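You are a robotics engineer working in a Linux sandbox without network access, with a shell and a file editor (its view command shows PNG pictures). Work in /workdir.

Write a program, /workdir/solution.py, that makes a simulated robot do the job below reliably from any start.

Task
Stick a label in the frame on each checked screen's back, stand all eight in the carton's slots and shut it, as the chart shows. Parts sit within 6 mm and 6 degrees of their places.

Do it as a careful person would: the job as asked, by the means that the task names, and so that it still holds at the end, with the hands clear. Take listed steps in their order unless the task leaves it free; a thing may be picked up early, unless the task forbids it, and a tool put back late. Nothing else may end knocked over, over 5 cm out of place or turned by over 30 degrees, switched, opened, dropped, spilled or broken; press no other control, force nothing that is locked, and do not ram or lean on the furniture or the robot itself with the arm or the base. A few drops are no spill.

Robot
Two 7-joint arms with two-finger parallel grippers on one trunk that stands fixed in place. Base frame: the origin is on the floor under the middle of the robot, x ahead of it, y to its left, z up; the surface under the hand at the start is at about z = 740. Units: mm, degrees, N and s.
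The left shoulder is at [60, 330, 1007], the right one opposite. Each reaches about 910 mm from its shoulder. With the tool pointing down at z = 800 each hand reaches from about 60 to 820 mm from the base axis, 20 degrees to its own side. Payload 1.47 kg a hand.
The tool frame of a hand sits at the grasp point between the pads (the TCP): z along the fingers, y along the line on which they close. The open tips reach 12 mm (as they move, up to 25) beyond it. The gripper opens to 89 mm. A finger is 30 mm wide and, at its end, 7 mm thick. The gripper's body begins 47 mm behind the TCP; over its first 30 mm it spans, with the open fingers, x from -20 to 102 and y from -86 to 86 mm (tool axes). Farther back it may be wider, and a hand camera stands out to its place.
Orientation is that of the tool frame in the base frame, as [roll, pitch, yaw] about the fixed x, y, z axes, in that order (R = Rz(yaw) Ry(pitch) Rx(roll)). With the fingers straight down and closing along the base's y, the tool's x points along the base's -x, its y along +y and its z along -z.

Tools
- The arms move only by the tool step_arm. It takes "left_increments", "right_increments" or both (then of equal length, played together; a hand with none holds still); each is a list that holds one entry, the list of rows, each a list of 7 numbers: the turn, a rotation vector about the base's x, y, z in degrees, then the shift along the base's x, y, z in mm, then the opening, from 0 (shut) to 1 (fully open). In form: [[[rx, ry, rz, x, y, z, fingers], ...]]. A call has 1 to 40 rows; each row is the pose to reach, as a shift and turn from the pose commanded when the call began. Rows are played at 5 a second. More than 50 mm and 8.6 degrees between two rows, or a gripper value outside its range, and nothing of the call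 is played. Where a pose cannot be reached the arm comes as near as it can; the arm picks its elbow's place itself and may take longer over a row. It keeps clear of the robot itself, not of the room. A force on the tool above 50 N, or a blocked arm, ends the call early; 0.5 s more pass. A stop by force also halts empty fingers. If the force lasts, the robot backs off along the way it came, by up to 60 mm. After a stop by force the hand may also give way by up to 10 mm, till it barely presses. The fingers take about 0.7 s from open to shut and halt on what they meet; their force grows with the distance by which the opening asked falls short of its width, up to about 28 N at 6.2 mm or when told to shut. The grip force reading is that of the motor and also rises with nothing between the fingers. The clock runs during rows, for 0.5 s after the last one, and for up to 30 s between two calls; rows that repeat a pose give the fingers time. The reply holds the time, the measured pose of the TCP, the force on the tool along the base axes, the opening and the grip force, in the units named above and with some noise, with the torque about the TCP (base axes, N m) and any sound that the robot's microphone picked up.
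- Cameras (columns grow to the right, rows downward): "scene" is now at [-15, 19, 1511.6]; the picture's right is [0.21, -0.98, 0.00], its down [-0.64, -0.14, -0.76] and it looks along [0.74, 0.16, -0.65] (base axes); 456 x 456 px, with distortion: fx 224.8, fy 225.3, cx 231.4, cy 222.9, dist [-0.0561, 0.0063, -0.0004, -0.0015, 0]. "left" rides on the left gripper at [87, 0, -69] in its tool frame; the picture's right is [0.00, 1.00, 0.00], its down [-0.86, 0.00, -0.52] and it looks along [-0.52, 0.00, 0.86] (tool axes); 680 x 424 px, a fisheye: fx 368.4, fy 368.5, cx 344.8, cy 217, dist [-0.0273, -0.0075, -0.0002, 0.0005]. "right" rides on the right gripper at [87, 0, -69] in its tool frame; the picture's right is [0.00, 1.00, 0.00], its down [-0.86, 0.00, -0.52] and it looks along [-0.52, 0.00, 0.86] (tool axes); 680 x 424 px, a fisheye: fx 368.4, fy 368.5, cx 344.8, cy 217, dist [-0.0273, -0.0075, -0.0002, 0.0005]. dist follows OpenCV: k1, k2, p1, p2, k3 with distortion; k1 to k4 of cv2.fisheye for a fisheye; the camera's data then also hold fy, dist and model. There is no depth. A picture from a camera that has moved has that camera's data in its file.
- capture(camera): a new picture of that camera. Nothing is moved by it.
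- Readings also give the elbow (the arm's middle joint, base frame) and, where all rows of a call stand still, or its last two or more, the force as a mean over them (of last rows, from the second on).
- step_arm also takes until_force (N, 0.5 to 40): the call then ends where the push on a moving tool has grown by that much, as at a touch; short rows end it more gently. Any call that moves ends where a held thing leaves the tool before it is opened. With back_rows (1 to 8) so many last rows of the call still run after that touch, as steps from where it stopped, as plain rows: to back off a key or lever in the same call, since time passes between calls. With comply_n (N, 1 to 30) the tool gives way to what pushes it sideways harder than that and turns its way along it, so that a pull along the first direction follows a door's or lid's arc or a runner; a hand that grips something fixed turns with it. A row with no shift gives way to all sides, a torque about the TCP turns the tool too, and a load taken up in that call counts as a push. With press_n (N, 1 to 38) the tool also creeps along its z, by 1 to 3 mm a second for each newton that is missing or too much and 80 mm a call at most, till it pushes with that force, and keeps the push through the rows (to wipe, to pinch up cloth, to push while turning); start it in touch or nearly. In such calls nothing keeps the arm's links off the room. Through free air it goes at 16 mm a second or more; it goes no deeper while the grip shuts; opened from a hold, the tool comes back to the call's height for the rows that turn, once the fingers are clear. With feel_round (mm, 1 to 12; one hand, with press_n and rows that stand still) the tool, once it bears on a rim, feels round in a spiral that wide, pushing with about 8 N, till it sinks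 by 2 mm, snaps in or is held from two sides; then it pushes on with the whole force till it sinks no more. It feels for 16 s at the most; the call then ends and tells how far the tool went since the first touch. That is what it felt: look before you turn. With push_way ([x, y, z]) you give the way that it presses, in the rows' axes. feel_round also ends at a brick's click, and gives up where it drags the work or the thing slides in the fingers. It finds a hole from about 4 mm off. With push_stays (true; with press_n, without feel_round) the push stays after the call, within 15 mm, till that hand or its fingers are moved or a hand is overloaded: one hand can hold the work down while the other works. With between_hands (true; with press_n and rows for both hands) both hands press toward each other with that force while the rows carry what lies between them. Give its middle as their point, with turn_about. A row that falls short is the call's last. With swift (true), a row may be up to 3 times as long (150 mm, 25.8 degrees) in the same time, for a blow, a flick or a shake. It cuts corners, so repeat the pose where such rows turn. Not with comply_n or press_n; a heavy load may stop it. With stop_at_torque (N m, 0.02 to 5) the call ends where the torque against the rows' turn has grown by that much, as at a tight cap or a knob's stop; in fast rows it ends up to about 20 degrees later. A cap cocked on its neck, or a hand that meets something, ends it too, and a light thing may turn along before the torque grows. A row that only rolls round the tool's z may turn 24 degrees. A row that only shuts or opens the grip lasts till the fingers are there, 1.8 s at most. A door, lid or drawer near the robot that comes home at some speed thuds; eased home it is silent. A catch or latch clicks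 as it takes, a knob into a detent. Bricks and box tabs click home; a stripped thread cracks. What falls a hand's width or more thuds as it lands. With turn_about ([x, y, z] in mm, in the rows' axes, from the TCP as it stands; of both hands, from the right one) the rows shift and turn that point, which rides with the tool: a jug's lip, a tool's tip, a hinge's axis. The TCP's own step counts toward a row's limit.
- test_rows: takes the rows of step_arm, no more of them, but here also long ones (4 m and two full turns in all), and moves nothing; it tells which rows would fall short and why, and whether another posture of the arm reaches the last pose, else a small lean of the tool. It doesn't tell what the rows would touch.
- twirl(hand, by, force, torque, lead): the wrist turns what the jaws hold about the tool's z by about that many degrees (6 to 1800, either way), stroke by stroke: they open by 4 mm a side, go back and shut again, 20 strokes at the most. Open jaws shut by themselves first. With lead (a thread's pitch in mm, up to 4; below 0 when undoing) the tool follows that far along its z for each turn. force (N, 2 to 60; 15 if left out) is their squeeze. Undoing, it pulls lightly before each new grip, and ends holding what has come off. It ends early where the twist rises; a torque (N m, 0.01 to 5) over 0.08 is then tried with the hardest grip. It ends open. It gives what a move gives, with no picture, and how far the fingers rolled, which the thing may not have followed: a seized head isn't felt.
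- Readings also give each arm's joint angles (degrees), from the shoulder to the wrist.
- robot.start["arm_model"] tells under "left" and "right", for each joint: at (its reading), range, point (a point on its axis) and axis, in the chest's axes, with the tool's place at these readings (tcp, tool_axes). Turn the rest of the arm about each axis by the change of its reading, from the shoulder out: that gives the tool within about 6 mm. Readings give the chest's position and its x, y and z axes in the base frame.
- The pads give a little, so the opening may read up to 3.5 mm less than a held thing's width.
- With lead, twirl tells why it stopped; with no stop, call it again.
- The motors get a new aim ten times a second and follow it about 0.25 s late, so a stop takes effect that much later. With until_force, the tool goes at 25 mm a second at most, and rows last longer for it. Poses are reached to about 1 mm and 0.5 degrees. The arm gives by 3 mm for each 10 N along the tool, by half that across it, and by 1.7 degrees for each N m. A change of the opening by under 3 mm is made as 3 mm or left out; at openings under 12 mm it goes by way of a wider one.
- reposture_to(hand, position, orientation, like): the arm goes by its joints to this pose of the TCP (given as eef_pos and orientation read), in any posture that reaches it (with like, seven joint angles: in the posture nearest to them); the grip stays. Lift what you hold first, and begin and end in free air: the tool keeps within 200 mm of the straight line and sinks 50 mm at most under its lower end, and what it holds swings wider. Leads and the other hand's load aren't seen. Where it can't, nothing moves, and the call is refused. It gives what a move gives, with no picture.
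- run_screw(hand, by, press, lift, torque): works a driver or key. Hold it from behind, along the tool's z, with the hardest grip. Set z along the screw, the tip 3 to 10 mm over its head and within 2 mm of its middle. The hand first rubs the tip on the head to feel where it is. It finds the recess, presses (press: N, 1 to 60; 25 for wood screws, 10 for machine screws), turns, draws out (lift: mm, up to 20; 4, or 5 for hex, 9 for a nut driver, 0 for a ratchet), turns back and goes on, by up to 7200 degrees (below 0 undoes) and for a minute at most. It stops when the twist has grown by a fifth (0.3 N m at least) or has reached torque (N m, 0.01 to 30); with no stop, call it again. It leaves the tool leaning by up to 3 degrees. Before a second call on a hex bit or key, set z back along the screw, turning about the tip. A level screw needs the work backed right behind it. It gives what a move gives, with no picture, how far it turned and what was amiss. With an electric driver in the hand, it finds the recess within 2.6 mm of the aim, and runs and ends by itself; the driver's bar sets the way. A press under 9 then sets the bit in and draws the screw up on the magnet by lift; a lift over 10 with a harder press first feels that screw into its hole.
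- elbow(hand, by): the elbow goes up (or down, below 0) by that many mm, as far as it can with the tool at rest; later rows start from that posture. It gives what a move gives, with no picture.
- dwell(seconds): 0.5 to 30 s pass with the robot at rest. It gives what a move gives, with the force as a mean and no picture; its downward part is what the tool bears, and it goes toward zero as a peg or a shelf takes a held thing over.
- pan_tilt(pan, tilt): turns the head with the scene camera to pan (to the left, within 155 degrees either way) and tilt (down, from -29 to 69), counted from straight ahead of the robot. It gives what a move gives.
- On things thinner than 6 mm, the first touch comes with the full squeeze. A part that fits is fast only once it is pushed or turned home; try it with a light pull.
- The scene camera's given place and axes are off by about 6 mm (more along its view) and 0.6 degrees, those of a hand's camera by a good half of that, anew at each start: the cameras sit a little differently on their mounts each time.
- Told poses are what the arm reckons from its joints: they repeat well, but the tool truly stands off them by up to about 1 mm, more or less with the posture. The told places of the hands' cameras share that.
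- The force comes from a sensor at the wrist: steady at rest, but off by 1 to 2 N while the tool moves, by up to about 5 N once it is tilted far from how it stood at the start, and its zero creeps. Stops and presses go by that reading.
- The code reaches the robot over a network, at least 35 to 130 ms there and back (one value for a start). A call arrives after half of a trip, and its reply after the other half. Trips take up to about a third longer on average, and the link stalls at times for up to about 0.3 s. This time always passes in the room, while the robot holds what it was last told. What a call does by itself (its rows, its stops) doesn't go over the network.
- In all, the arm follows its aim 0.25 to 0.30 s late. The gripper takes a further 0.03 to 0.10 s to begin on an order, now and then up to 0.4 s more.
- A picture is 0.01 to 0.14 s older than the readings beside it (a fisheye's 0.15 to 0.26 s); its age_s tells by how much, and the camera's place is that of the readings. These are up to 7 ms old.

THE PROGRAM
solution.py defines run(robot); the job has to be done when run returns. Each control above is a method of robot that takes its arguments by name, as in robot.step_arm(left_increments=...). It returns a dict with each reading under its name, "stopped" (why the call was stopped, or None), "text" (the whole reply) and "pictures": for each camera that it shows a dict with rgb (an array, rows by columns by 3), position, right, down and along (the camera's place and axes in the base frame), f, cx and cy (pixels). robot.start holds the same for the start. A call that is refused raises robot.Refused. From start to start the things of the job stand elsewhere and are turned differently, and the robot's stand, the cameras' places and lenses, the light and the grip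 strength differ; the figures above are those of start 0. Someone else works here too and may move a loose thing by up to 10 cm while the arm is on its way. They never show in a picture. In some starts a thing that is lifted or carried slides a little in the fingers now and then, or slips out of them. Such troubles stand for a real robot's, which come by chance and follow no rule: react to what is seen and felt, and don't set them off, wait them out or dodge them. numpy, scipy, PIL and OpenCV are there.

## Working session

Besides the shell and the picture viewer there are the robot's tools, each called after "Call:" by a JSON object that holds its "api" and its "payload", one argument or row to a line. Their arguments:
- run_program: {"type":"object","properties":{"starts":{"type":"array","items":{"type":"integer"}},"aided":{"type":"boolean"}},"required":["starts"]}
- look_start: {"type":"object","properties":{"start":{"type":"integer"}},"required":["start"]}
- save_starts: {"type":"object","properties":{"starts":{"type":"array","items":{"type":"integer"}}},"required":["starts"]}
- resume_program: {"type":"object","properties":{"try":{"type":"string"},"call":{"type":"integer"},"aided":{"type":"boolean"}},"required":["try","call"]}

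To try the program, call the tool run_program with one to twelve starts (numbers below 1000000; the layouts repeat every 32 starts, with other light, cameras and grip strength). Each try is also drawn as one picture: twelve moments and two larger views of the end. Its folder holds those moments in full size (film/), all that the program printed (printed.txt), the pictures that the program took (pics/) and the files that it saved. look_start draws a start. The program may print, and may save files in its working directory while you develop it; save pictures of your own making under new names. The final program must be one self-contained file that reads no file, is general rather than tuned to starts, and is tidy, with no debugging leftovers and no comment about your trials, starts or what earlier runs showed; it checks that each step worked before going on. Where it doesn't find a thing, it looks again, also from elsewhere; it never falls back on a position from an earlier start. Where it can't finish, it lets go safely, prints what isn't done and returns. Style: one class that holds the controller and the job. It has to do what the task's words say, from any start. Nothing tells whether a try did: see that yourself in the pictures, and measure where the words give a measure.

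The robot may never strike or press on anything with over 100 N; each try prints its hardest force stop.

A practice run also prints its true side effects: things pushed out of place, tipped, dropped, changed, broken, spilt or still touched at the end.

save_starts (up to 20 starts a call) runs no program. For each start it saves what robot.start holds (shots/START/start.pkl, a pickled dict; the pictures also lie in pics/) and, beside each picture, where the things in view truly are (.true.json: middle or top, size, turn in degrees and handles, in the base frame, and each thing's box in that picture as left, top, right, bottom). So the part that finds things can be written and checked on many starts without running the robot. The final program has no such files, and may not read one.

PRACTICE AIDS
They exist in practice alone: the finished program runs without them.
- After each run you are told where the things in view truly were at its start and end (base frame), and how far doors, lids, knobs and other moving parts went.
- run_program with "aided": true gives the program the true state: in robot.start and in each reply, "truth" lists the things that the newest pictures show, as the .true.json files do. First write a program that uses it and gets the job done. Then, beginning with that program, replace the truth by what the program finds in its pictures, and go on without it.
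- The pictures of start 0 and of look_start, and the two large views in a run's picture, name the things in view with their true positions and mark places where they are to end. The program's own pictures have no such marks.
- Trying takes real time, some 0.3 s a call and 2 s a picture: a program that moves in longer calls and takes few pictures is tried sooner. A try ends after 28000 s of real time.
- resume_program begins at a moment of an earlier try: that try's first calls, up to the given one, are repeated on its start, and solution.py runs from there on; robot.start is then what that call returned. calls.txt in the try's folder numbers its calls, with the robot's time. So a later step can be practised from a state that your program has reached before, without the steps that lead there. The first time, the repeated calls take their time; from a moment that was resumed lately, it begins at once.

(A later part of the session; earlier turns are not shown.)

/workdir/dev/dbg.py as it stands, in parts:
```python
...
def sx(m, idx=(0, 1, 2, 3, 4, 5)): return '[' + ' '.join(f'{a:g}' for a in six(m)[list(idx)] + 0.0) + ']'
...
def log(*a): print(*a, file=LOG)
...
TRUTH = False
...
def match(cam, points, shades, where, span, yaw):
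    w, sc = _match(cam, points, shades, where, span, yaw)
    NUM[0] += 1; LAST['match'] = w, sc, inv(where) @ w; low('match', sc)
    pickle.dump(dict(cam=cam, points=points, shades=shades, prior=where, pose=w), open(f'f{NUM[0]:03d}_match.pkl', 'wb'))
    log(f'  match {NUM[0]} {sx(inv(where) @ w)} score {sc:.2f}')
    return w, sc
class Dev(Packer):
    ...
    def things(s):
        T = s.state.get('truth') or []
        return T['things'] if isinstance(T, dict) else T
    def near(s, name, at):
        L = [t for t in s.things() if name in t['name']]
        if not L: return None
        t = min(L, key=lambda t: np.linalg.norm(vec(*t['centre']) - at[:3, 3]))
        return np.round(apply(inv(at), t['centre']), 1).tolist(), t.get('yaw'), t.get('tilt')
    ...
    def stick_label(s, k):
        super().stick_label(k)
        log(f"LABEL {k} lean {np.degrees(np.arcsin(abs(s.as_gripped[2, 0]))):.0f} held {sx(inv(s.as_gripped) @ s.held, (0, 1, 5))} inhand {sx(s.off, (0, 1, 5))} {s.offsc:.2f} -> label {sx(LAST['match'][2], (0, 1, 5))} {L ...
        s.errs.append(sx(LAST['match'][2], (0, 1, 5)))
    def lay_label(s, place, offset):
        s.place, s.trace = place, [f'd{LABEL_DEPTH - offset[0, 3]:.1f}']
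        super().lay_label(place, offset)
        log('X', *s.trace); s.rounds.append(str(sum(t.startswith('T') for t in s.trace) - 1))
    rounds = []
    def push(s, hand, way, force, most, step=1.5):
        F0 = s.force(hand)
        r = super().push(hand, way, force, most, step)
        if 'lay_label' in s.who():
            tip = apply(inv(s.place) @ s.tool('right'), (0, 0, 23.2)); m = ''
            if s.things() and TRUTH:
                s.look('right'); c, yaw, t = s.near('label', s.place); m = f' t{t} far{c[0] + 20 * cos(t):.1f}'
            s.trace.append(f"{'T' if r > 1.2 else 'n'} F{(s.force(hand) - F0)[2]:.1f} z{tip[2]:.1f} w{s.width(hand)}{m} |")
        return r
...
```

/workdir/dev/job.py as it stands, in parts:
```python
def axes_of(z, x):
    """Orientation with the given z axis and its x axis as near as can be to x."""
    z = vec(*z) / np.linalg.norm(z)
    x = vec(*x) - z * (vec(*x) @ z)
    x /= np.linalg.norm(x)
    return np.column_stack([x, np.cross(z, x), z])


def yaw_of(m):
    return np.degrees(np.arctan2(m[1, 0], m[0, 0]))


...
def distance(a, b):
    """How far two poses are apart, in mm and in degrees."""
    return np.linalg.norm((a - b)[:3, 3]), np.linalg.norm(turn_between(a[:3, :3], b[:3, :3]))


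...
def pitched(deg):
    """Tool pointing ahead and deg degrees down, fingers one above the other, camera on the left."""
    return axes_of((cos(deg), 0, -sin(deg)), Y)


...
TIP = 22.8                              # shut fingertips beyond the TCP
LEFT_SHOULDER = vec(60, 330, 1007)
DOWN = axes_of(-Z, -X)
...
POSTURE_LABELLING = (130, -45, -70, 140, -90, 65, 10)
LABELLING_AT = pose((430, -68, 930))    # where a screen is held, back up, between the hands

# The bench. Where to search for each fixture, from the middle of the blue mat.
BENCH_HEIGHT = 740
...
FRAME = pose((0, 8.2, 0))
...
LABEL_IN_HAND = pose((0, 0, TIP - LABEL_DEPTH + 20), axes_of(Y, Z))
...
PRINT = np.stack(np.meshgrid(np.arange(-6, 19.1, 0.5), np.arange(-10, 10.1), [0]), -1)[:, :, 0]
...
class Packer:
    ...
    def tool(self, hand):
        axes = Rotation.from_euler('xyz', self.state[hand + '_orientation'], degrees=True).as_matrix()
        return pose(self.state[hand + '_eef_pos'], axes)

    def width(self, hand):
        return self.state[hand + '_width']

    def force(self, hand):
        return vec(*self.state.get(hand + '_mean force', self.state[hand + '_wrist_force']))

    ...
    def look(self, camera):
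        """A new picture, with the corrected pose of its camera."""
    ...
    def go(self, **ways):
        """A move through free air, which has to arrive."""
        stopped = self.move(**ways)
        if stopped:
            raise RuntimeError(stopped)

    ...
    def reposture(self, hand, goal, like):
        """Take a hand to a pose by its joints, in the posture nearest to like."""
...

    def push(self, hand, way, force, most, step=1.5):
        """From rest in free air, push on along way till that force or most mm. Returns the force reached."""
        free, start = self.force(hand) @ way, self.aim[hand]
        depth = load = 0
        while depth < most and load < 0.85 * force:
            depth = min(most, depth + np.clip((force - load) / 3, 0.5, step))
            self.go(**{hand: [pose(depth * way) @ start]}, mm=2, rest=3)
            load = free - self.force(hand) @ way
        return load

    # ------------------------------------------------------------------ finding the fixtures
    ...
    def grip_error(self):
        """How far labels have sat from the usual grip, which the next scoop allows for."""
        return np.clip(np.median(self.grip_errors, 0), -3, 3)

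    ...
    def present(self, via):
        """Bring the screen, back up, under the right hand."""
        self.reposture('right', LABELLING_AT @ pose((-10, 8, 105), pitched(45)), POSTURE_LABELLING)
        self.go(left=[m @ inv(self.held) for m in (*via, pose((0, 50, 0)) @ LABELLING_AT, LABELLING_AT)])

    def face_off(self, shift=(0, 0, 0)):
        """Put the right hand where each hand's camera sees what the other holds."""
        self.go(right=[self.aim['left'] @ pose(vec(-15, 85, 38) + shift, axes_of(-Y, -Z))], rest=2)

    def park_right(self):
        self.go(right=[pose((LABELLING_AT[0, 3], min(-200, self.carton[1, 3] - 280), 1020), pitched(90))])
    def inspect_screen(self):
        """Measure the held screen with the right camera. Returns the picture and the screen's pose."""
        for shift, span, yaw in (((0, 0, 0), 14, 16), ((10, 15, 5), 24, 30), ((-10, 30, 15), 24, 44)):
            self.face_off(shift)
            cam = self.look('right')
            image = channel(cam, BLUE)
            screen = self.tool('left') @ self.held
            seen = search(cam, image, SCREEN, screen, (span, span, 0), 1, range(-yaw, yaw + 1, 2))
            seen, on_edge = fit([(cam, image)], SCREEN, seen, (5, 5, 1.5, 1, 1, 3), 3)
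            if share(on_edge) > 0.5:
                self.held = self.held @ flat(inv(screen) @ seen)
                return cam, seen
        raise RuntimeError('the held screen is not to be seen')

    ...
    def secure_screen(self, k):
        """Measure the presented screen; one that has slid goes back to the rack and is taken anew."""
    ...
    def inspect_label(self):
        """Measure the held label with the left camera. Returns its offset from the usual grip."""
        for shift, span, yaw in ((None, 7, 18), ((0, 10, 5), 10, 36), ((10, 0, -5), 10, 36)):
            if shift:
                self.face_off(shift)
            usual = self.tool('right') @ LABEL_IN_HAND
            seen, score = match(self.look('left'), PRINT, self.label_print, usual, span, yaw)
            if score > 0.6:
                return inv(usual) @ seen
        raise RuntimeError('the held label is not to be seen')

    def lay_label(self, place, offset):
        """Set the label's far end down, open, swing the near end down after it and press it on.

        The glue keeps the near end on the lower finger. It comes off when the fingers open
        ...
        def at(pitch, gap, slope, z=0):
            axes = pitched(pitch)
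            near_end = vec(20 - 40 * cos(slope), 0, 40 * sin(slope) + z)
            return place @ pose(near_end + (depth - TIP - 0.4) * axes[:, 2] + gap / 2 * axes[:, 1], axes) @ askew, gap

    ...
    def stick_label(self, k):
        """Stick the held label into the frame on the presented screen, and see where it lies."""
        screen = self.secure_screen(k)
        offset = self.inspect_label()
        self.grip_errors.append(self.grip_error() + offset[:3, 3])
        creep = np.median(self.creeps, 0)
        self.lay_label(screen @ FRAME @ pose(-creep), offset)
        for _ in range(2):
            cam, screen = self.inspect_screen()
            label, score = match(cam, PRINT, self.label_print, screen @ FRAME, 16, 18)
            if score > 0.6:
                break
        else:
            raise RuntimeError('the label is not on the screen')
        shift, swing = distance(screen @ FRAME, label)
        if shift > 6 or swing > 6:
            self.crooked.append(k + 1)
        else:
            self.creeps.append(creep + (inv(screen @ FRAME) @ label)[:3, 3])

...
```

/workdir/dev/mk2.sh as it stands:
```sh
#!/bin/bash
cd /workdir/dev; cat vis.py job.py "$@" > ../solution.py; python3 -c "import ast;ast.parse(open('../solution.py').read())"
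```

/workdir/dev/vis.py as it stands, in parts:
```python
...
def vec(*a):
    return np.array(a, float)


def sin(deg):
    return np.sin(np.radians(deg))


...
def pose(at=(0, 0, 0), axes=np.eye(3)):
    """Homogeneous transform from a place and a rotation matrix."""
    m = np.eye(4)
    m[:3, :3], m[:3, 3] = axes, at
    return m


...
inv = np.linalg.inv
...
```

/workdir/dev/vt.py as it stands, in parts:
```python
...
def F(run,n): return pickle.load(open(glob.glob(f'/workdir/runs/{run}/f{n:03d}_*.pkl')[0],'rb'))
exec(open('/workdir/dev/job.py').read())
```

Call:
{"api": "resume_program", "payload": {
  "try": "039_start7",
  "call": 27,
  "aided": true
}}

```text
start 7: the program ran to its end; ended at 56 s after 13 calls; force stops 0; side effects: lcd is still touched; picture: runs/066_start7/film.png
truly, at the start (base frame, mm): checked screen middle [405.0, 380.0, 783.0], turned 0.0 degrees; stock label middle [487.0, -78.0, 815.0], turned -90.0 degrees; checked screen middle [435.0, 380.0, 783.0], turned 0.0 degrees; stock label middle [487.0, -110.0, 815.0], turned -90.0 degrees; checked screen middle [465.0, 380.0, 783.0], turned 0.0 degrees; stock label middle [487.0, -142.0, 815.0], turned -90.0 degrees; checked screen middle [495.0, 380.0, 783.0], turned 0.0 degrees; stock label middle [487.0, -174.0, 815.0], turned -90.0 degrees; checked screen middle [525.0, 380.0, 783.0], turned 0.0 degrees; stock label middle [487.0, -206.0, 815.0], turned -90.0 degrees; checked screen middle [555.0, 380.0, 783.0], turned 0.0 degrees; stock label middle [487.0, -238.0, 815.0], turned -90.0 degrees; checked screen middle [585.0, 380.0, 783.0], turned 0.0 degrees; stock label middle [487.0, -270.0, 815.0], turned -90.0 degrees; checked screen middle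 [615.0, 380.0, 783.0], turned 0.0 degrees; stock label middle [487.0, -302.0, 815.0], turned -90.0 degrees
truly, at the end (base frame, mm): checked screen middle [430.0, -67.0, 927.0], turned -90.0 degrees; stock label middle [487.0, -78.0, 815.0], turned -90.0 degrees; checked screen middle [435.0, 380.0, 783.0], turned 0.0 degrees; stock label middle [487.0, -110.0, 815.0], turned -90.0 degrees; checked screen middle [465.0, 380.0, 783.0], turned 0.0 degrees; stock label middle [487.0, -142.0, 815.0], turned -90.0 degrees; checked screen middle [495.0, 380.0, 783.0], turned 0.0 degrees; stock label middle [487.0, -174.0, 815.0], turned -90.0 degrees; checked screen middle [525.0, 380.0, 783.0], turned 0.0 degrees; stock label middle [487.0, -206.0, 815.0], turned -90.0 degrees; checked screen middle [555.0, 380.0, 783.0], turned 0.0 degrees; stock label middle [487.0, -238.0, 815.0], turned -90.0 degrees; stock label middle [487.0, -270.0, 815.0], turned -90.0 degrees; stock label middle [442.0, -69.0, 929.0], turned -115.0 degrees; slotted screen carton right dust flap middle [554.0, -3.0, 837.0], turned to 142.0 degrees (shut 0.0, open 150.0); slotted screen carton lid middle [650.0, 100.0, 887.0], turned to 112.0 degrees (shut 0.0, open 175.0)
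truly, parts that move: slotted screen carton right dust flap turns from 0 (shut) to 150 (open) degrees: 142 at the start, 142 to 142 on the way, 142 at the end; slotted screen carton lid turns from 0 (shut) to 175 (open) degrees: 112 at the start, 112 to 112 on the way, 112 at the end
w0.5 t45 [4.7, 0.1, 14.6] y-1 F[-0.85  1.32 -0.86];
1.08 w0.5 t44 [3.7, 0.1, 13.6] y-2 F[-0.95  1.43  0.22]; [408.5 -59.8 967.3]
8 w7.7 t6 [9.7, -3.9, 22.6] y-12 F[-0.75  1.5  -0.53];
14 w13.7 t0 [12.7, -9.9, -0.4] y-25 F[-0.7   1.51 -0.81];
24 w23.5 t0 [12.7, -9.9, -0.4] y-25 F[-0.72  1.55 -0.8 ];
```

```bash
cd /workdir/dev; cp job.py job_v4.py; python3 - <<'EOF'
s=open('/workdir/dev/job.py').read()
def rep(a,b):
    global s
    assert s.count(a)==1,(a,s.count(a))
    s=s.replace(a,b)
rep("""LABELLING_AT = pose((430, -68, 930))    # where a screen is held, back up, between the hands
""","""LABELLING_AT = pose((430, -68, 930))    # where a screen is held, back up, between the hands
OVERLOOK = LABELLING_AT @ pose((-10, 8, 105), pitched(45))
""")
rep("self.reposture('right', LABELLING_AT @ pose((-10, 8, 105), pitched(45)), POSTURE_LABELLING)","self.reposture('right', OVERLOOK, POSTURE_LABELLING)")
rep('''    def face_off(self, shift=(0, 0, 0)):
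        """Put the right hand where each hand's camera sees what the other holds."""
        self.go(right=[self.aim['left'] @ pose(vec(-15, 85, 38) + shift, axes_of(-Y, -Z))], rest=2)

''','')
rep('''        for shift, span, yaw in (((0, 0, 0), 14, 16), ((10, 15, 5), 24, 30), ((-10, 30, 15), 24, 44)):
            self.face_off(shift)
''','''        for shift, span, yaw in (((0, 0, 0), 14, 16), ((-15, -10, 10), 24, 30), ((10, -20, 30), 24, 44)):
            self.go(right=[pose(shift) @ OVERLOOK], rest=2)
''')
rep('''        """Measure the held label with the left camera. Returns its offset from the usual grip."""
        for shift, span, yaw in ((None, 7, 18), ((0, 10, 5), 10, 36), ((10, 0, -5), 10, 36)):
            if shift:
                self.face_off(shift)
            usual = self.tool('right') @ LABEL_IN_HAND
            seen, score = match(self.look('left'), PRINT, self.label_print, usual, span, yaw)
            if score > 0.6:
                return inv(usual) @ seen
''','''        """Measure the held label with the left camera. Returns its offset from the usual grip.

        The left hand does the turning, since a label works loose in a hand that tilts.
        """
        presented = self.aim['left']
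        for view, span, yaw in (((-15, 85, 38), 7, 18), ((-15, 95, 43), 10, 36), ((-5, 85, 33), 10, 36)):
            self.go(left=[self.aim['right'] @ inv(pose(view, axes_of(-Y, -Z)))], rest=2)
            usual = self.tool('right') @ LABEL_IN_HAND
            seen, score = match(self.look('left'), PRINT, self.label_print, usual, span, yaw)
            if score > 0.6:
                self.go(left=[presented])
                return inv(usual) @ seen
''')
rep('''        screen = self.secure_screen(k)
        offset = self.inspect_label()
        self.grip_errors.append(self.grip_error() + offset[:3, 3])
''','''        offset = self.inspect_label()
        self.grip_errors.append(self.grip_error() + offset[:3, 3])
        screen = self.secure_screen(k)
''')
open('/workdir/dev/job.py','w').write(s)
EOF
grep -n "park_right" -A1 job.py | head -20; sed -n '/def lay_label/,/packing/p' job.py
```

```text
442:    def park_right(self):
443-        self.go(right=[pose((LABELLING_AT[0, 3], min(-200, self.carton[1, 3] - 280), 1020), pitched(90))])
--
471:            self.park_right()
472-            self.go(left=[m @ inv(self.held) for m in (pose((0, 50, 0)) @ LABELLING_AT, HALF_WAY)])
--
559:            self.park_right()
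560-            self.go(left=[carry])
    def lay_label(self, place, offset):
        """Set the label's far end down, open, swing the near end down after it and press it on.

        The glue keeps the near end on the lower finger. It comes off when the fingers open
        further while the upper one bears on the label.
        """
        depth = LABEL_DEPTH - offset[0, 3]
        askew = LABEL_IN_HAND @ pose((offset[0, 3], 0, 0)) @ inv(offset) @ inv(LABEL_IN_HAND)

        def at(pitch, gap, slope, z=0):
            axes = pitched(pitch)
            near_end = vec(20 - 40 * cos(slope), 0, 40 * sin(slope) + z)
            return place @ pose(near_end + (depth - TIP - 0.4) * axes[:, 2] + gap / 2 * axes[:, 1], axes) @ askew, gap

        self.go(right=[at(45, 0, 45, z=12)], mm=20, rest=1)
        self.go(right=[at(45, 0, 45, z=0.3)], mm=4, rest=1, exact=True)
        self.label_home = None
        self.go(right=[24], rest=1)
        slope = np.degrees(np.arctan2(depth, 24)) + 5
        self.go(right=[at(45, 24, max(slope, 31)), at(60, 24, slope + 3), at(75, 24, slope)], mm=3, deg=5)
        for force in (3.2, 3.2, 4, 5):
            self.go(right=[at(90, 24, slope)], mm=3, deg=5, rest=3)
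            load = self.push('right', place[:3, :3] @ vec(-0.25, 0, -1), force, 40 * sin(slope) - depth - 2.3)
            self.go(right=[32], rest=1)
            self.raise_hand('right', 3, mm=1)
            if load < 1.2:
                break
        self.go(right=[place @ pose((-20, 0, TIP + 5), pitched(90))], mm=5, rest=3)
        if self.push('right', -Z, 4.5, 14) < 3:
            raise RuntimeError('the label could not be pressed on')
        self.raise_hand('right', 8, mm=0.8)

    def stick_label(self, k):
        """Stick the held label into the frame on the presented screen, and see where it lies."""
        offset = self.inspect_label()
        self.grip_errors.append(self.grip_error() + offset[:3, 3])
        screen = self.secure_screen(k)
        creep = np.median(self.creeps, 0)
        self.lay_label(screen @ FRAME @ pose(-creep), offset)
        for _ in range(2):
            cam, screen = self.inspect_screen()
            label, score = match(cam, PRINT, self.label_print, screen @ FRAME, 16, 18)
            if score > 0.6:
                break
        else:
            raise RuntimeError('the label is not on the screen')
        shift, swing = distance(screen @ FRAME, label)
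        if shift > 6 or swing > 6:
            self.crooked.append(k + 1)
        else:
            self.creeps.append(creep + (inv(screen @ FRAME) @ label)[:3, 3])

    # ------------------------------------------------------------------ packing
```

```bash
cd /workdir/dev; sed -i 's/self.carton\[1, 3\] - 280), 1020), pitched(90))/self.carton[1, 3] - 280), 1020), pitched(45))/' job.py; python3 - <<'EOF'
s=open('/workdir/dev/dbg.py').read()
s=s.replace('''        s.errs.append(sx(LAST['match'][2], (0, 1, 5)))
''','''        s.errs.append(sx(LAST['match'][2], (0, 1, 5)))
        if s.things():
            scr = s.tool('left') @ s.held
            sc, ys, _ = s.near('checked screen', scr); lc, yl, tl = s.near('label', scr)
            log(f"TRUE screen {sc} {ys + 90 - yaw_of(scr):.0f} label [{lc[0] - sc[0]:.1f} {lc[1] - sc[1] - 8.2:.1f} {(yl - ys + 90) % 180 - 90:.0f}] t{tl}")
''').replace("s.things() and TRUTH","s.things() and TRUTH")
open('/workdir/dev/dbg.py','w').write(s)
EOF
./mk2.sh dbg.py
```

```text
(no output)
```

Call:
{"api": "run_program", "payload": {
  "starts": [0,5],
  "aided": true
}}

```text
start 0: the program ran to its end; ended at 948 s after 573 calls; force stops 0; side effects: none; picture: runs/067_start0/film.png
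truly, at the start (base frame, mm): checked screen middle [455.0, 430.0, 783.0], turned 0.0 degrees; stock label middle [537.0, -28.0, 815.0], turned -90.0 degrees; checked screen middle [485.0, 430.0, 783.0], turned 0.0 degrees; stock label middle [537.0, -60.0, 815.0], turned -90.0 degrees; checked screen middle [515.0, 430.0, 783.0], turned 0.0 degrees; stock label middle [537.0, -92.0, 815.0], turned -90.0 degrees; checked screen middle [545.0, 430.0, 783.0], turned 0.0 degrees; stock label middle [537.0, -124.0, 815.0], turned -90.0 degrees; checked screen middle [575.0, 430.0, 783.0], turned 0.0 degrees; stock label middle [537.0, -156.0, 815.0], turned -90.0 degrees; checked screen middle [605.0, 430.0, 783.0], turned 0.0 degrees; stock label middle [537.0, -188.0, 815.0], turned -90.0 degrees; checked screen middle [635.0, 430.0, 783.0], turned 0.0 degrees; stock label middle [537.0, -220.0, 815.0], turned -90.0 degrees; checked screen middle [665.0, 430.0, 783.0], turned 0.0 degrees; stock label middle [537.0, -252.0, 815.0], turned -90.0 degrees
truly, at the end (base frame, mm): checked screen middle [660.0, 150.0, 781.0], turned -29.0 degrees; stock label middle [554.0, 151.0, 790.0], turned 72.0 degrees; checked screen middle [645.0, 151.0, 781.0], turned -30.0 degrees; stock label middle [568.0, 152.0, 789.0], turned 90.0 degrees; checked screen middle [630.0, 150.0, 781.0], turned -30.0 degrees; stock label middle [583.0, 151.0, 789.0], turned -90.0 degrees; checked screen middle [615.0, 151.0, 781.0], turned -28.0 degrees; stock label middle [598.0, 153.0, 789.0], turned 5.0 degrees; checked screen middle [600.0, 152.0, 781.0], turned -28.0 degrees; stock label middle [614.0, 150.0, 790.0], turned 82.0 degrees; checked screen middle [585.0, 151.0, 781.0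], turned -29.0 degrees; checked screen middle [570.0, 151.0, 781.0], turned -30.0 degrees; checked screen middle [555.0, 151.0, 781.0], turned -28.0 degrees; slotted screen carton left dust flap middle [605.0, 216.0, 824.0], turned to 1.0 degrees (shut 0.0, open 150.0); slotted screen carton tuck flap middle [540.0, 150.0, 815.0], turned to 4.5 degrees (shut 4.0, open 90.0); slotted screen carton lid middle [607.0, 150.0, 826.0], turned to -0.0 degrees (shut 0.0, open 175.0)
truly, parts that move: slotted screen carton left dust flap turns from 0 (shut) to 150 (open) degrees: 1 at the start, 1 to 1 on the way, 1 at the end; slotted screen carton tuck flap turns from 4 (shut) to 90 (open) degrees: 4.5 at the start, 4.5 to 4.5 on the way, 4.5 at the end; slotted screen carton lid turns from 0 (shut) to 175 (open) degrees: -0 at the start, -0 to -0 on the way, -0 at the end
labels [1.2 -2.2 0] [-1.5 -0.3 0] [1.5 -0.8 0] [0.5 0.3 -1.5] [-0.8 -0.3 -0.5] [0.5 -0.7 0.5] [-0.7 -0.5 -1] [0 0.2 -1] rounds 11111111
low {'MAT': 0.82, 'other': 0.75, 'RACK_ROW': 0.83, 'LABEL_ROW': 0.8, 'LABEL': 0.93, 'SCREEN_TOP': 0.63, 'match': 0.92, 'SCREEN': 0.79} t=948
All eight screens are labelled and packed, and the carton is shut.

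start 5: the program ran to its end; ended at 925 s after 552 calls; force stops 0; side effects: lcd label is still touched; picture: runs/067_start5/film.png
truly, at the start (base frame, mm): checked screen middle [505.0, 430.0, 783.0], turned 0.0 degrees; stock label middle [587.0, -28.0, 815.0], turned -90.0 degrees; checked screen middle [535.0, 430.0, 783.0], turned 0.0 degrees; stock label middle [587.0, -60.0, 815.0], turned -90.0 degrees; checked screen middle [565.0, 430.0, 783.0], turned 0.0 degrees; stock label middle [587.0, -92.0, 815.0], turned -90.0 degrees; checked screen middle [595.0, 430.0, 783.0], turned 0.0 degrees; stock label middle [587.0, -124.0, 815.0], turned -90.0 degrees; checked screen middle [625.0, 430.0, 783.0], turned 0.0 degrees; stock label middle [587.0, -156.0, 815.0], turned -90.0 degrees; checked screen middle [655.0, 430.0, 783.0], turned 0.0 degrees; stock label middle [587.0, -188.0, 815.0], turned -90.0 degrees; checked screen middle [685.0, 430.0, 783.0], turned 0.0 degrees; stock label middle [587.0, -220.0, 815.0], turned -90.0 degrees; checked screen middle [715.0, 430.0, 783.0], turned 0.0 degrees; stock label middle [587.0, -252.0, 815.0], turned -90.0 degrees
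truly, at the end (base frame, mm): checked screen middle [710.0, 149.0, 781.0], turned 179.0 degrees; stock label middle [406.0, -90.0, 997.0], turned -71.0 degrees; checked screen middle [696.0, 150.0, 781.0], turned 179.0 degrees; stock label middle [620.0, 149.0, 789.0], turned 90.0 degrees; checked screen middle [680.0, 150.0, 781.0], turned 179.0 degrees; checked screen middle [665.0, 150.0, 781.0], turned 179.0 degrees; checked screen middle [651.0, 150.0, 781.0], turned 179.0 degrees; checked screen middle [635.0, 151.0, 781.0], turned 0.0 degrees; checked screen middle [621.0, 150.0, 781.0], turned 179.0 degrees; checked screen middle [715.0, 430.0, 783.0], turned 74.0 degrees; slotted screen carton left dust flap middle [655.0, 254.0, 837.0], turned to 142.2 degrees (shut 0.0, open 150.0); slotted screen carton lid middle [769.0, 150.0, 877.0], turned to 129.8 degrees (shut 0.0, open 175.0); slotted screen carton tuck flap middle [805.0, 150.0, 937.0], turned to 18.3 degrees (shut 4.0, open 90.0); slotted screen carton middle [656.0, 150.0, 781.0], turned -90.0 degrees; slotted screen carton right dust flap middle [655.0, 47.0, 837.0], turned to 142.2 degrees (shut 0.0, open 150.0); orange stock carton middle [1035.0, 514.0, 791.0], turned -90.0 degrees
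truly, parts that move: slotted screen carton left dust flap turns from 0 (shut) to 150 (open) degrees: 142 at the start, 142 to 142.2 on the way, 142.2 at the end; slotted screen carton right dust flap turns from 0 (shut) to 150 (open) degrees: 142 at the start, 142 to 142.2 on the way, 142.2 at the end; slotted screen carton lid turns from 0 (shut) to 175 (open) degrees: 112 at the start, 112 to 129.8 on the way, 129.8 at the end; slotted screen carton tuck flap turns from 4 (shut) to 90 (open) degrees: 19.1 at the start, 18.3 to 19.1 on the way, 18.3 at the end
!! t=341 k=2 stow_screen/lower_screen row 17 (left hand): F changed by as much as was aske [] w 2.9 32.3 at [[681.9, 111.3, 845.8]]
Stopped: the label is not on the screen.
labels [-0.6 -1.5 -0.5] [-1.2 -0.7 -0.5] [-0.5 0.3 -2.5] [-0.5 0.5 0.5] [-1 0.6 -0.5] [-0.7 0.2 -0.5] [0.8 -0.7 -1.5] rounds 12111214
low {'MAT': 0.7, 'other': 0.89, 'RACK_ROW': 0.76, 'LABEL_ROW': 0.86, 'LABEL': 0.98, 'SCREEN_TOP': 0.63, 'match': 0.54, 'SCREEN': 0.74} t=924
Not done: 1 screens have no label; 1 screens are not in their slots; the dust flaps are not folded in; the lid is not shut.
```

```bash
cd /workdir/runs; grep -h "^X\|^TRUE\|^LABEL" 067_start0/log.txt 067_start5/log.txt | cut -c1-250; awk '/STATE cycle7/{f=1} f' 067_start5/log.txt | grep -n "" | sed -n '18,75p' | sed 's/stick_label\/stick_label\///; s/lay_label\/lay_label/lay/' | cut -c1-150
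```

```text
X d7.3 T F2.8 z2.9 w24.5 | n F0.1 z2.4 w23.6 | T F4.2 z-1.5 w31.7 |
LABEL 0 lean 0 held [1.3 -1.3 -0.4] inhand [-0.5 1.8 0.5] 0.93 -> label [1.2 -2.2 0] 0.93
TRUE screen [-1.3, 0.9, -0.9] 0 label [1.0 -2.2 0] t0
X d7.3 T F2.4 z3.9 w24.5 | n F0.1 z2.7 w24.5 | T F4.4 z-1.4 w32.4 |
LABEL 1 lean 0 held [1.4 -0.9 -0.2] inhand [-0.5 0.2 1.5] 0.93 -> label [-1.5 -0.3 0] 0.93
TRUE screen [-1.7, 1.1, -0.5] 0 label [-1.1 -0.2 0] t0
X d7.4 T F2.4 z2.8 w24.5 | n F0.2 z2.2 w24.5 | T F4.4 z-1.3 w32.4 |
LABEL 2 lean 0 held [1 -1.1 -0.3] inhand [-0.6 1.2 1.5] 0.93 -> label [1.5 -0.8 0] 0.93
TRUE screen [-1.3, 0.9, -1.0] 0 label [2.0 -0.2 0] t0
X d7.0 T F2.3 z3.9 w23.9 | n F-0.1 z2.9 w23.9 | T F3.9 z-1.2 w32.0 |
LABEL 3 lean 0 held [2.2 -1.2 -0.2] inhand [-0.2 -0.5 -2.5] 0.92 -> label [0.5 0.3 -1.5] 0.92
TRUE screen [-1.0, 0.9, -0.7] 0 label [0.0 0.8 -1] t0
X d7.6 T F2.5 z3.3 w23.9 | n F0.0 z2.4 w23.9 | T F3.8 z-1.6 w32.0 |
LABEL 4 lean 0 held [1.2 -1.3 -0.2] inhand [-0.8 1 1] 0.92 -> label [-0.8 -0.3 -0.5] 0.93
TRUE screen [-1.0, 0.5, -1.3] 0 label [-1.0 0.9 0] t1
X d7.6 T F2.3 z3.9 w23.9 | n F0.1 z3.4 w23.9 | T F4.3 z-0.8 w32.4 |
LABEL 5 lean 0 held [1.2 -1.3 -0.2] inhand [-0.8 1.2 1.5] 0.93 -> label [0.5 -0.7 0.5] 0.93
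TRUE screen [-1.8, 0.7, -0.4] 0 label [1.0 -0.2 0] t0
X d7.3 T F2.3 z3.8 w24.5 | n F0.1 z3.1 w24.5 | T F3.9 z-1.1 w32.4 |
LABEL 6 lean 0 held [1.4 -1.3 -0.2] inhand [-0.5 0.8 0] 0.93 -> label [-0.7 -0.5 -1] 0.93
TRUE screen [-1.5, 1.1, -1.3] 0 label [0.0 -0.2 -1] t0
X d9.3 T F3.5 z3.8 w24.5 | n F0.0 z1.8 w24.5 | T F4.1 z-1.4 w32.4 |
LABEL 7 lean 0 held [1.6 -1.5 -0.3] inhand [-2.5 1.3 0.5] 0.94 -> label [0 0.2 -1] 0.94
TRUE screen [-1.9, 1.1, -1.1] 0 label [1.0 -0.1 0] t0
X d6.2 T F3.1 z3.5 w24.4 | n F-0.0 z2.6 w23.5 | T F4.0 z-0.5 w31.7 |
LABEL 0 lean 0 held [0.1 0.4 -0.1] inhand [0.6 1 -2.5] 0.94 -> label [-0.6 -1.5 -0.5] 0.95
TRUE screen [-0.1, -0.0, -1.4] 0 label [0.0 -1.2 0] t0
X d6.5 T F2.4 z4.0 w24.0 | T F2.3 z3.9 w24.4 | n F0.1 z3.4 w24.4 | T F4.0 z-1.1 w32.3 |
LABEL 1 lean 0 held [0.4 0.9 -0.1] inhand [0.3 -0.5 -2.5] 0.94 -> label [-1.2 -0.7 -0.5] 0.94
TRUE screen [-0.4, -0.7, -1.8] 0 label [0.0 -0.2 0] t0
X d6.8 T F2.8 z3.8 w24.4 | n F0.3 z2.1 w24.4 | T F3.9 z-1.0 w32.3 |
LABEL 2 lean 0 held [-0.3 0.6 -0.1] inhand [0 0.5 -1.5] 0.94 -> label [-0.5 0.3 -2.5] 0.94
TRUE screen [-0.2, -0.0, -1.8] 0 label [0.0 0.8 -2] t0
X d7.1 T F3.2 z4.0 w24.4 | n F0.0 z2.2 w24.4 | T F4.2 z-0.9 w32.3 |
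LABEL 3 lean 0 held [0.2 0.4 0] inhand [-0.3 1.2 1.5] 0.94 -> label [-0.5 0.5 0.5] 0.94
TRUE screen [0.3, 0.4, -1.9] 0 label [-1.0 0.8 0] t0
X d6.8 T F3.5 z4.0 w24.4 | n F-0.1 z2.0 w24.4 | T F3.9 z-1.0 w32.3 |
LABEL 4 lean 0 held [-0.1 0.7 0] inhand [0 0.2 2] 0.94 -> label [-1 0.6 -0.5] 0.95
TRUE screen [0.0, -0.1, -1.8] -0 label [-1.0 0.8 1] t0
X d7.1 T F2.7 z3.8 w24.4 | T F2.8 z3.8 w24.4 | n F0.5 z2.2 w23.5 | T F3.9 z-0.7 w31.7 |
LABEL 5 lean 0 held [-0.4 0.8 -0.1] inhand [-0.3 0.2 0.5] 0.94 -> label [-0.7 0.2 -0.5] 0.94
TRUE screen [0.3, 0.5, -1.0] 0 label [-1.0 -0.2 0] t0
X d8.3 T F3.2 z3.4 w24.4 | n F0.1 z2.7 w24.4 | T F4.0 z-0.8 w32.8 |
LABEL 6 lean 0 held [-0.2 0.8 -0.1] inhand [-1.5 0.5 -1.5] 0.95 -> label [0.8 -0.7 -1.5] 0.94
TRUE screen [-0.1, 0.2, -1.3] -0 label [1.0 -1.3 0] t0
X d6.3 T F2.1 z3.8 w24.0 | T F2.1 z3.6 w24.4 | T F2.4 z3.4 w24.9 | T F2.4 z3.9 w24.0 | T F4.0 z0.2 w32.3 |
18:t=822.9 inspect_label/inspect_label left [490.9, -23.2, 985.5] err [0.1 0.1 0.7 -0.1 -0.4 0] F [0.08 1.19 0.36] w 2.9 q [10, 16, 6, 126, 101, 79, -
19:  match 66 [0.5 0.2 0 0 0 -0.5] score 0.95
20:t=825.4 inspect_label/inspect_label left [470.9, -20.9, 927.7] err [0.3 -0.8 0.1 -0.1 0.1 0.1] F [0.6 1.4 0.2] w 2.9 q [10, 22, 5, 129, 102, 81, -6
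21:t=826.7 secure_screen/inspect_screen/inspect_screen right [419.9, -59.3, 1034.8] err [0.7 -0.2 0.1 0 0 0.1] F [-0.25 -0.34 -0.4 ] w 0.4 q [112, -42
22:  fit 67 SCREEN [430.5 -67.6 931 0.1 0 0] share 0.81
23:  slide 0.6 0.0 [0 0.6 0]
24:t=828.9 lay right [410.0, -59.9, 983.0] err [0.1 -0.5 -0.1 0 -0.1 -0.2] F [-0.4 -0.3 -0.3] w 0.4 q [112, -40, -53, 146, -83, 67, 13]
25:t=830.5 lay right [411.5, -59.8, 972.1] err [0.2 1.1 0.4 0.1 0.2 0.1] F [-0.1 -0.4 -0.3] w 0.4 q [112, -39, -54, 146, -85, 65, 14]
26:t=831.8 lay right [411.4, -59.7, 972.1] err [0.3 1.1 0.3 0.1 0.2 0.1] F [-0.07 -0.42 -0.2 ] w 24.0 q [112, -39, -54, 146, -85, 65, 14]
27:t=834.3 lay right [419.7, -59.4, 964.1] err [0.6 -0.5 -0.3 -0.2 0.2 0.1] F [-0.1 -0.1 -0.4] w 24.0 q [124, -43, -69, 129, -57, 70, -10]
28:t=836.2 lay right [425.1, -59.8, 962.1] err [0.2 0.1 -0.7 0 0.3 0.1] F [-0.23 -0.11 -0.34] w 24.0 q [132, -45, -78, 118, -45, 78, -19]
29:t=837.7 lay/push/push right [424.9, -59.6, 961.2] err [0.4 0.1 -0.8 0 0.3 0.1] F [-0.24  0.08 -0.25] w 24.0 q [132, -45, -78, 118, -45, 78, -19]
30:t=839.2 lay/push/push right [425.1, -59.5, 960.0] err [0.5 0.6 -0.7 0 0.3 0.1] F [-0.32  0.05 -0.27] w 24.0 q [132, -45, -78, 118, -45, 78, -19]
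31:t=840.8 lay/push/push right [424.4, -59.8, 959.1] err [0.2 0.2 -0.8 -0.1 0.3 0.1] F [-0.04 -0.01  0.25] w 24.0 q [132, -45, -78, 118, -45, 77, -19]
32:t=842.2 lay/push/push right [424.2, -59.6, 958.4] err [0.4 0.2 -1 -0.1 0.3 0.1] F [-0.37 -0.14  1.25] w 24.0 q [132, -45, -78, 118, -45, 77, -19]
33:t=843.7 lay/push/push right [424.2, -59.6, 958.1] err [0.4 0.3 -1.2 -0.1 0.3 0.1] F [-0.46 -0.19  1.73] w 24.0 q [132, -45, -78, 118, -45, 77, -19]
34:t=845.3 lay/push/push right [424.3, -59.6, 958.0] err [0.4 0.5 -1.5 -0.1 0.3 0.1] F [-0.31 -0.17  1.76] w 24.0 q [132, -45, -78, 118, -45, 77, -19]
35:t=846.6 lay right [424.5, -59.6, 957.0] err [0.4 0.7 -0.5 -0.1 0.3 0.1] F [-0.12 -0.05  0.09] w 31.9 q [132, -45, -78, 119, -45, 77, -19]
36:t=847.9 lay/raise_hand right [424.2, -59.6, 960.4] err [0.4 0.4 -0.9 -0.1 0.3 0.1] F [ 0.  -0.3 -0.5] w 31.9 q [132, -45, -78, 118, -45, 78, -19]
37:t=849.4 lay right [425.7, -59.9, 962.2] err [0.1 0.7 -0.8 -0.1 0.3 0.1] F [-0.06 -0.3  -0.3 ] w 24.0 q [132, -46, -78, 118, -45, 78, -19]
38:t=850.9 lay/push/push right [424.6, -60.1, 961.0] err [-0.1 -0.2 -0.6 -0.1 0.3 0.1] F [ 0.14 -0.2  -0.27] w 24.0 q [132, -46, -78, 118, -45, 78, -1
39:t=852.4 lay/push/push right [424.5, -60.1, 960.0] err [-0.1 0 -0.7 -0.1 0.3 0.1] F [-0.03 -0.07 -0.17] w 24.0 q [132, -46, -78, 118, -46, 78, -19]
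40:t=853.9 lay/push/push right [424.6, -59.8, 959.2] err [0.2 0.3 -0.9 -0.1 0.3 0.1] F [-0.08 -0.02  0.2 ] w 24.0 q [132, -46, -78, 118, -46, 78, -19]
41:t=855.4 lay/push/push right [424.7, -59.9, 958.3] err [0.1 0.7 -0.9 -0.2 0.3 0.1] F [-0.21 -0.11  0.96] w 24.0 q [132, -46, -78, 118, -46, 78, -19]
42:t=856.8 lay/push/push right [424.1, -59.9, 957.9] err [0.1 0.2 -1.2 -0.2 0.3 0.1] F [ 0.42 -0.08  1.59] w 24.4 q [132, -46, -78, 119, -46, 78, -19]
43:t=858.4 lay/push/push right [424.1, -60.0, 957.8] err [0 0.3 -1.3 -0.2 0.3 0.1] F [ 0.23 -0.04  1.8 ] w 24.4 q [132, -46, -78, 119, -46, 78, -19]
44:t=859.6 lay right [424.2, -60.1, 956.8] err [-0.1 0.4 -0.3 -0.2 0.3 0.1] F [-0.12 -0.15  0.17] w 32.3 q [132, -46, -78, 119, -46, 77, -19]
45:t=861.0 lay/raise_hand right [424.0, -60.0, 960.2] err [0 0.2 -0.7 -0.2 0.3 0.1] F [ 0.  -0.1 -0.4] w 32.3 q [132, -46, -77, 118, -46, 78, -19]
46:t=862.5 lay right [424.9, -59.8, 962.2] err [0.2 -0.1 -0.8 -0.2 0.3 0.1] F [-0.15 -0.35 -0.59] w 24.4 q [132, -46, -77, 118, -45, 78, -19]
47:t=864.0 lay/push/push right [425.0, -59.8, 961.0] err [0.2 0.3 -0.9 -0.2 0.3 0.1] F [-0.16 -0.32 -0.45] w 24.4 q [132, -46, -78, 118, -45, 78, -19]
48:t=865.5 lay/push/push right [424.7, -60.0, 959.0] err [0 0.3 -0.2 -0.2 0.3 0.1] F [-0.14 -0.29 -0.02] w 24.4 q [132, -46, -78, 118, -46, 78, -19]
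49:t=867.0 lay/push/push right [424.0, -60.0, 958.4] err [0 -0.1 -0.7 -0.3 0.3 0.1] F [ 0.35 -0.19  0.52] w 24.4 q [132, -46, -78, 119, -46, 78, -19]
50:t=868.5 lay/push/push right [424.0, -60.0, 957.9] err [0 0.1 -1.2 -0.3 0.3 0.1] F [ 0.08 -0.26  1.36] w 24.4 q [132, -46, -78, 119, -46, 78, -19]
51:t=870.0 lay/push/push right [423.9, -60.0, 957.6] err [0 0.1 -1.1 -0.3 0.3 0.1] F [-0.2  -0.36  1.85] w 24.9 q [132, -46, -78, 119, -46, 77, -19]
52:t=871.4 lay right [424.0, -59.9, 956.6] err [0.1 0.2 -0.1 0.2 0.2 0.1] F [-0.12 -0.46  0.48] w 31.7 q [132, -46, -78, 118, -45, 78, -19]
53:t=872.7 lay/raise_hand right [423.9, -59.9, 959.8] err [0.1 0.1 -0.3 0.1 0.2 0.1] F [ 0.  -0.5 -0.6] w 31.7 q [132, -46, -78, 118, -45, 78, -19]
54:t=874.3 lay right [424.8, -59.8, 961.9] err [0.2 -0.2 -0.5 0.1 0.2 0.1] F [ 0.18 -0.38 -0.52] w 23.5 q [132, -46, -78, 118, -45, 78, -19]
55:t=875.8 lay/push/push right [424.9, -59.9, 961.2] err [0.1 0.2 -1.3 0.2 0.2 0.1] F [ 0.   -0.32 -0.57] w 23.5 q [132, -46, -78, 118, -45, 78, -19]
56:t=877.3 lay/push/push right [425.0, -59.8, 959.1] err [0.2 0.7 -0.7 0.1 0.1 0.1] F [-0.2  -0.2   0.35] w 23.5 q [132, -46, -78, 118, -45, 78, -19]
57:t=878.8 lay/push/push right [424.2, -59.8, 958.4] err [0.2 0.3 -1.4 0 0.2 0.1] F [ 0.25 -0.14  1.26] w 24.0 q [132, -46, -78, 118, -45, 78, -19]
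58:t=880.4 lay/push/push right [424.3, -59.8, 958.1] err [0.2 0.5 -1.6 0 0.2 0.1] F [-0.11 -0.16  1.9 ] w 24.0 q [132, -46, -78, 118, -45, 78, -19]
59:t=881.7 lay right [424.4, -60.0, 957.1] err [0 0.6 -0.6 0 0.2 0.1] F [-0.18 -0.3   0.21] w 31.9 q [132, -46, -78, 118, -45, 78, -19]
60:t=883.0 lay/raise_hand right [424.3, -60.0, 960.0] err [0 0.5 -0.5 0 0.2 0.1] F [ 0.1 -0.3 -0.6] w 31.9 q [132, -46, -78, 118, -45, 78, -19]
61:t=884.9 lay right [411.1, -58.9, 960.1] err [0.5 0.4 -1.3 0 0.2 0.1] F [-0.03 -0.42 -0.41] w 31.9 q [131, -45, -76, 120, -44, 78, -18]
62:t=886.4 lay/push/push right [411.3, -59.1, 957.9] err [0.3 0.6 -0.6 0 0.2 0.1] F [ 0.05 -0.45 -0.5 ] w 31.9 q [131, -45, -76, 120, -45, 78, -18]
63:t=887.9 lay/push/push right [410.9, -59.1, 956.8] err [0.3 0.2 -1 0 0.2 0.1] F [ 0.1  -0.47 -0.41] w 31.9 q [131, -45, -76, 120, -45, 77, -18]
64:t=889.4 lay/push/push right [411.2, -59.0, 955.6] err [0.4 0.5 -1.3 -0.1 0.2 0.1] F [ 0.02 -0.15  1.48] w 31.9 q [132, -46, -76, 120, -46, 78, -17]
65:t=891.0 lay/push/push right [411.3, -58.9, 955.3] err [0.5 0.6 -1.8 -0.2 0.2 0.1] F [-0.02 -0.2   2.09] w 31.9 q [132, -46, -76, 120, -46, 78, -17]
66:t=892.5 lay/push/push right [411.5, -58.8, 954.7] err [0.6 0.8 -1.9 -0.2 0.2 0.1] F [-0.29 -0.51  3.12] w 31.9 q [132, -46, -77, 121, -46, 77, -17]
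67:t=894.0 lay/push/push right [411.5, -58.8, 954.7] err [0.6 0.8 -2.4 -0.2 0.2 0.1] F [-0.17 -0.49  3.23] w 32.3 q [132, -46, -77, 121, -46, 77, -17]
68:t=895.5 lay/push/push right [411.2, -58.7, 954.4] err [0.7 0.5 -2.6 -0.3 0.2 0.1] F [ 0.57 -0.48  3.56] w 32.3 q [132, -46, -76, 121, -46, 77, -17]
69:t=898.2 lay/raise_hand right [410.5, -59.3, 960.6] err [0.1 -0.2 -0.8 -0.1 0.2 0.1] F [-0.1 -0.3 -0.6] w 31.9 q [131, -46, -76, 120, -45, 78, -18]
70:X d6.3 T F2.1 z3.8 w24.0 | T F2.1 z3.6 w24.4 | T F2.4 z3.4 w24.9 | T F2.4 z3.9 w24.0 | T F4.0 z0.2 w32.3 |
71:t=900.5 inspect_screen/inspect_screen right [420.1, -59.1, 1035.7] err [0.9 0.6 -0.4 -0.2 0.2 -0.1] F [ 0.03 -0.73 -0.21] w 31.9 q [110, -41, -48, 
72:  fit 68 SCREEN [430 -67.8 931.1 0.2 0 0] share 0.79
73:  slide 0.9 0.0 [-0.1 0.9 0]
74:  match 69 [3.5 13.5 0 0 0 0.5] score 0.54
75:t=904.0 inspect_screen/inspect_screen right [420.1, -59.0, 1035.8] err [1 0.6 -0.5 -0.2 0.3 0] F [-0.2  -0.73 -0.63] w 31.9 q [110, -41, -48, 140, 
```

```bash
cd /workdir/dev; python3 - <<'EOF'
s=open('/workdir/dev/job.py').read()
def rep(a,b):
    global s
    assert s.count(a)==1,(a,s.count(a))
    s=s.replace(a,b)
rep('''    def push(self, hand, way, force, most, step=1.5):
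        """From rest in free air, push on along way till that force or most mm. Returns the force reached."""
        free, start = self.force(hand) @ way, self.aim[hand]
        depth = load = 0
        while depth < most and load < 0.85 * force:
            depth = min(most, depth + np.clip((force - load) / 3, 0.5, step))
            self.go(**{hand: [pose(depth * way) @ start]}, mm=2, rest=3)
            load = free - self.force(hand) @ way
        return load
''','''    def push(self, hand, way, force, most, step=1.5, further=0):
        """From rest in free air, push on along way till that force. Returns the force reached.

        It goes most mm at the most, and so many further once it bears on something.
        """
        free, start = self.force(hand) @ way, self.aim[hand]
        depth, load, limit = 0, 0, most
        while depth < limit and load < 0.85 * force:
            depth = min(limit, depth + np.clip((force - load) / 3, 0.5, step))
            self.go(**{hand: [pose(depth * way) @ start]}, mm=2, rest=3)
            load = free - self.force(hand) @ way
            limit = most + further * (load > TOUCH)
        return load
''')
rep("""LEFT_SHOULDER =""","""TOUCH = 0.9                             # least force that tells of a contact
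LEFT_SHOULDER =""")
rep('''        for force in (3.2, 3.2, 4, 5):
            self.go(right=[at(90, 24, slope)], mm=3, deg=5, rest=3)
            load = self.push('right', place[:3, :3] @ vec(-0.25, 0, -1), force, 40 * sin(slope) - depth - 2.3)
''','''        for force in (3.2, 3.2, 4, 4, 5):
            self.go(right=[at(90, 24, slope)], mm=3, deg=5, rest=3)
            load = self.push('right', place[:3, :3] @ vec(-0.25, 0, -1), force, 40 * sin(slope) - depth - 2.3,
                             further=3)
''')
rep("if load < 1.2:","if load < TOUCH:")
a=s.index("    def stick_label"); b=s.index("    # ------------------------------------------------------------------ packing")
s=s[:a]+'''    def label_on_screen(self):
        """Where the label lies, in the axes of the presented screen's frame, or None."""
        for _ in range(2):
            cam, screen = self.inspect_screen()
            label, score = match(cam, PRINT, self.label_print, screen @ FRAME, 16, 18)
            if score > 0.7:
                return inv(screen @ FRAME) @ label
        return None

    def stick_label(self, k):
        """Stick the held label into the frame on the presented screen, and see where it lies."""
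        creep, home = np.median(self.creeps, 0), self.label_home
        offset = self.inspect_label()
        self.grip_errors.append(self.grip_error() + offset[:3, 3])
        for _ in range(3):
            self.lay_label(self.secure_screen(k) @ FRAME @ pose(-creep), offset)
            label = self.label_on_screen()
            if label is not None:
                break
            # It may have stayed on the finger, where it can be gripped again.
            self.label_home = home
            self.go(right=[0], rest=1)
            offset = self.inspect_label()
        else:
            raise RuntimeError('the label does not come off the finger')
        shift, swing = distance(np.eye(4), label)
        if shift > 6 or swing > 6:
            self.crooked.append(k + 1)
        else:
            self.creeps.append(creep + label[:3, 3])

'''+s[b:]
open('/workdir/dev/job.py','w').write(s)
s=open('/workdir/dev/dbg.py').read()
s=s.replace("def push(s, hand, way, force, most, step=1.5):","def push(s, hand, way, force, most, step=1.5, further=0):").replace("super().push(hand, way, force, most, step)","super().push(hand, way, force, most, step, further)").replace("r > 1.2","r > TOUCH")
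open('/workdir/dev/dbg.py','w').write(s)
EOF
grep -n "90[0-9]\.[0-9] s\|898" ../runs/067_start5/calls.txt; ls ../runs/067_start5 | grep -i "state\|06[4-9]\|07"; python3 - <<'EOF'
import pickle
d=pickle.load(open('/workdir/runs/067_start5/state_cycle7.pkl','rb')); print(d.keys())
EOF
grep -h "^X" ../runs/0[4-6][0-9]_*/log.txt | grep -o "n F[-0-9.]*" | sort | uniq -c
```

```text
539:539 898.2 s step_arm
540:540 900.5 s step_arm
541:541 900.6 s capture
542:542 904.0 s step_arm
543:543 904.2 s capture
544:544 907.5 s step_arm
545:545 909.0 s step_arm
f007_LABEL_ROW.pkl
f064_LABEL.pkl
f065_SCREEN_TOP.pkl
f066_match.pkl
f067_SCREEN.pkl
f068_SCREEN.pkl
f069_match.pkl
f070_SCREEN.pkl
f071_match.pkl
state_cycle0.pkl
state_cycle1.pkl
state_cycle2.pkl
state_cycle3.pkl
state_cycle4.pkl
state_cycle5.pkl
state_cycle6.pkl
state_cycle7.pkl
dict_keys(['aim', 'opening', 'mount', 'mat', 'rack', 'dispenser', 'carton', 'held', 'as_gripped', 'screen_home', 'label_home', 'label_print', 'creeps', 'grip_errors', 'crooked', 'labelled', 'packed', 'folded', 'shut', 'off', 'offsc', 'place', 'trace'])
      3 n F-0.0
      6 n F-0.1
      7 n F0.0
     18 n F0.1
      5 n F0.2
      7 n F0.3
      1 n F0.4
      2 n F0.5
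      1 n F0.6
      2 n F0.7
      1 n F1.1
      1 n F2.4
```

```bash
cd /workdir/dev; sed -i 's/^TOUCH = 0.9 /TOUCH = 1.2 /' job.py; cat > x11.py <<'EOF'
class Exp(Dev):
    def work(self):
        R = '/workdir/runs/067_start5/'
        d = pickle.load(open(R + 'state_cycle7.pkl', 'rb')); d.pop('aim'); self.__dict__.update(d)
        self.opening = {'left': 0, 'right': 32}
        self.label_print = pickle.load(open(R + 'f066_match.pkl', 'rb'))['shades']
        self.held = self.as_gripped = inv(self.tool('left')) @ LABELLING_AT
        self.label_home = pose()
        def st():
            self.look('right'); hand = self.tool('right') @ LABEL_IN_HAND
            c, yaw, t = self.near('label', hand)
            return f'w{self.width("right")} t{t} {c} y{yaw + 90:.0f};'
        print(st())
        self.go(right=[0], rest=1); print(st())
        offset = self.inspect_label(); print(sx(offset), self.offsc)
        self.lay_label(self.secure_screen(7) @ FRAME @ pose(-np.median(self.creeps, 0)), offset)
        print(self.trace, sx(self.label_on_screen()), LAST['match'][1])
def run(robot):
    Exp(robot).work()
EOF
./mk2.sh dbg.py x11.py
```

```text
(no output)
```

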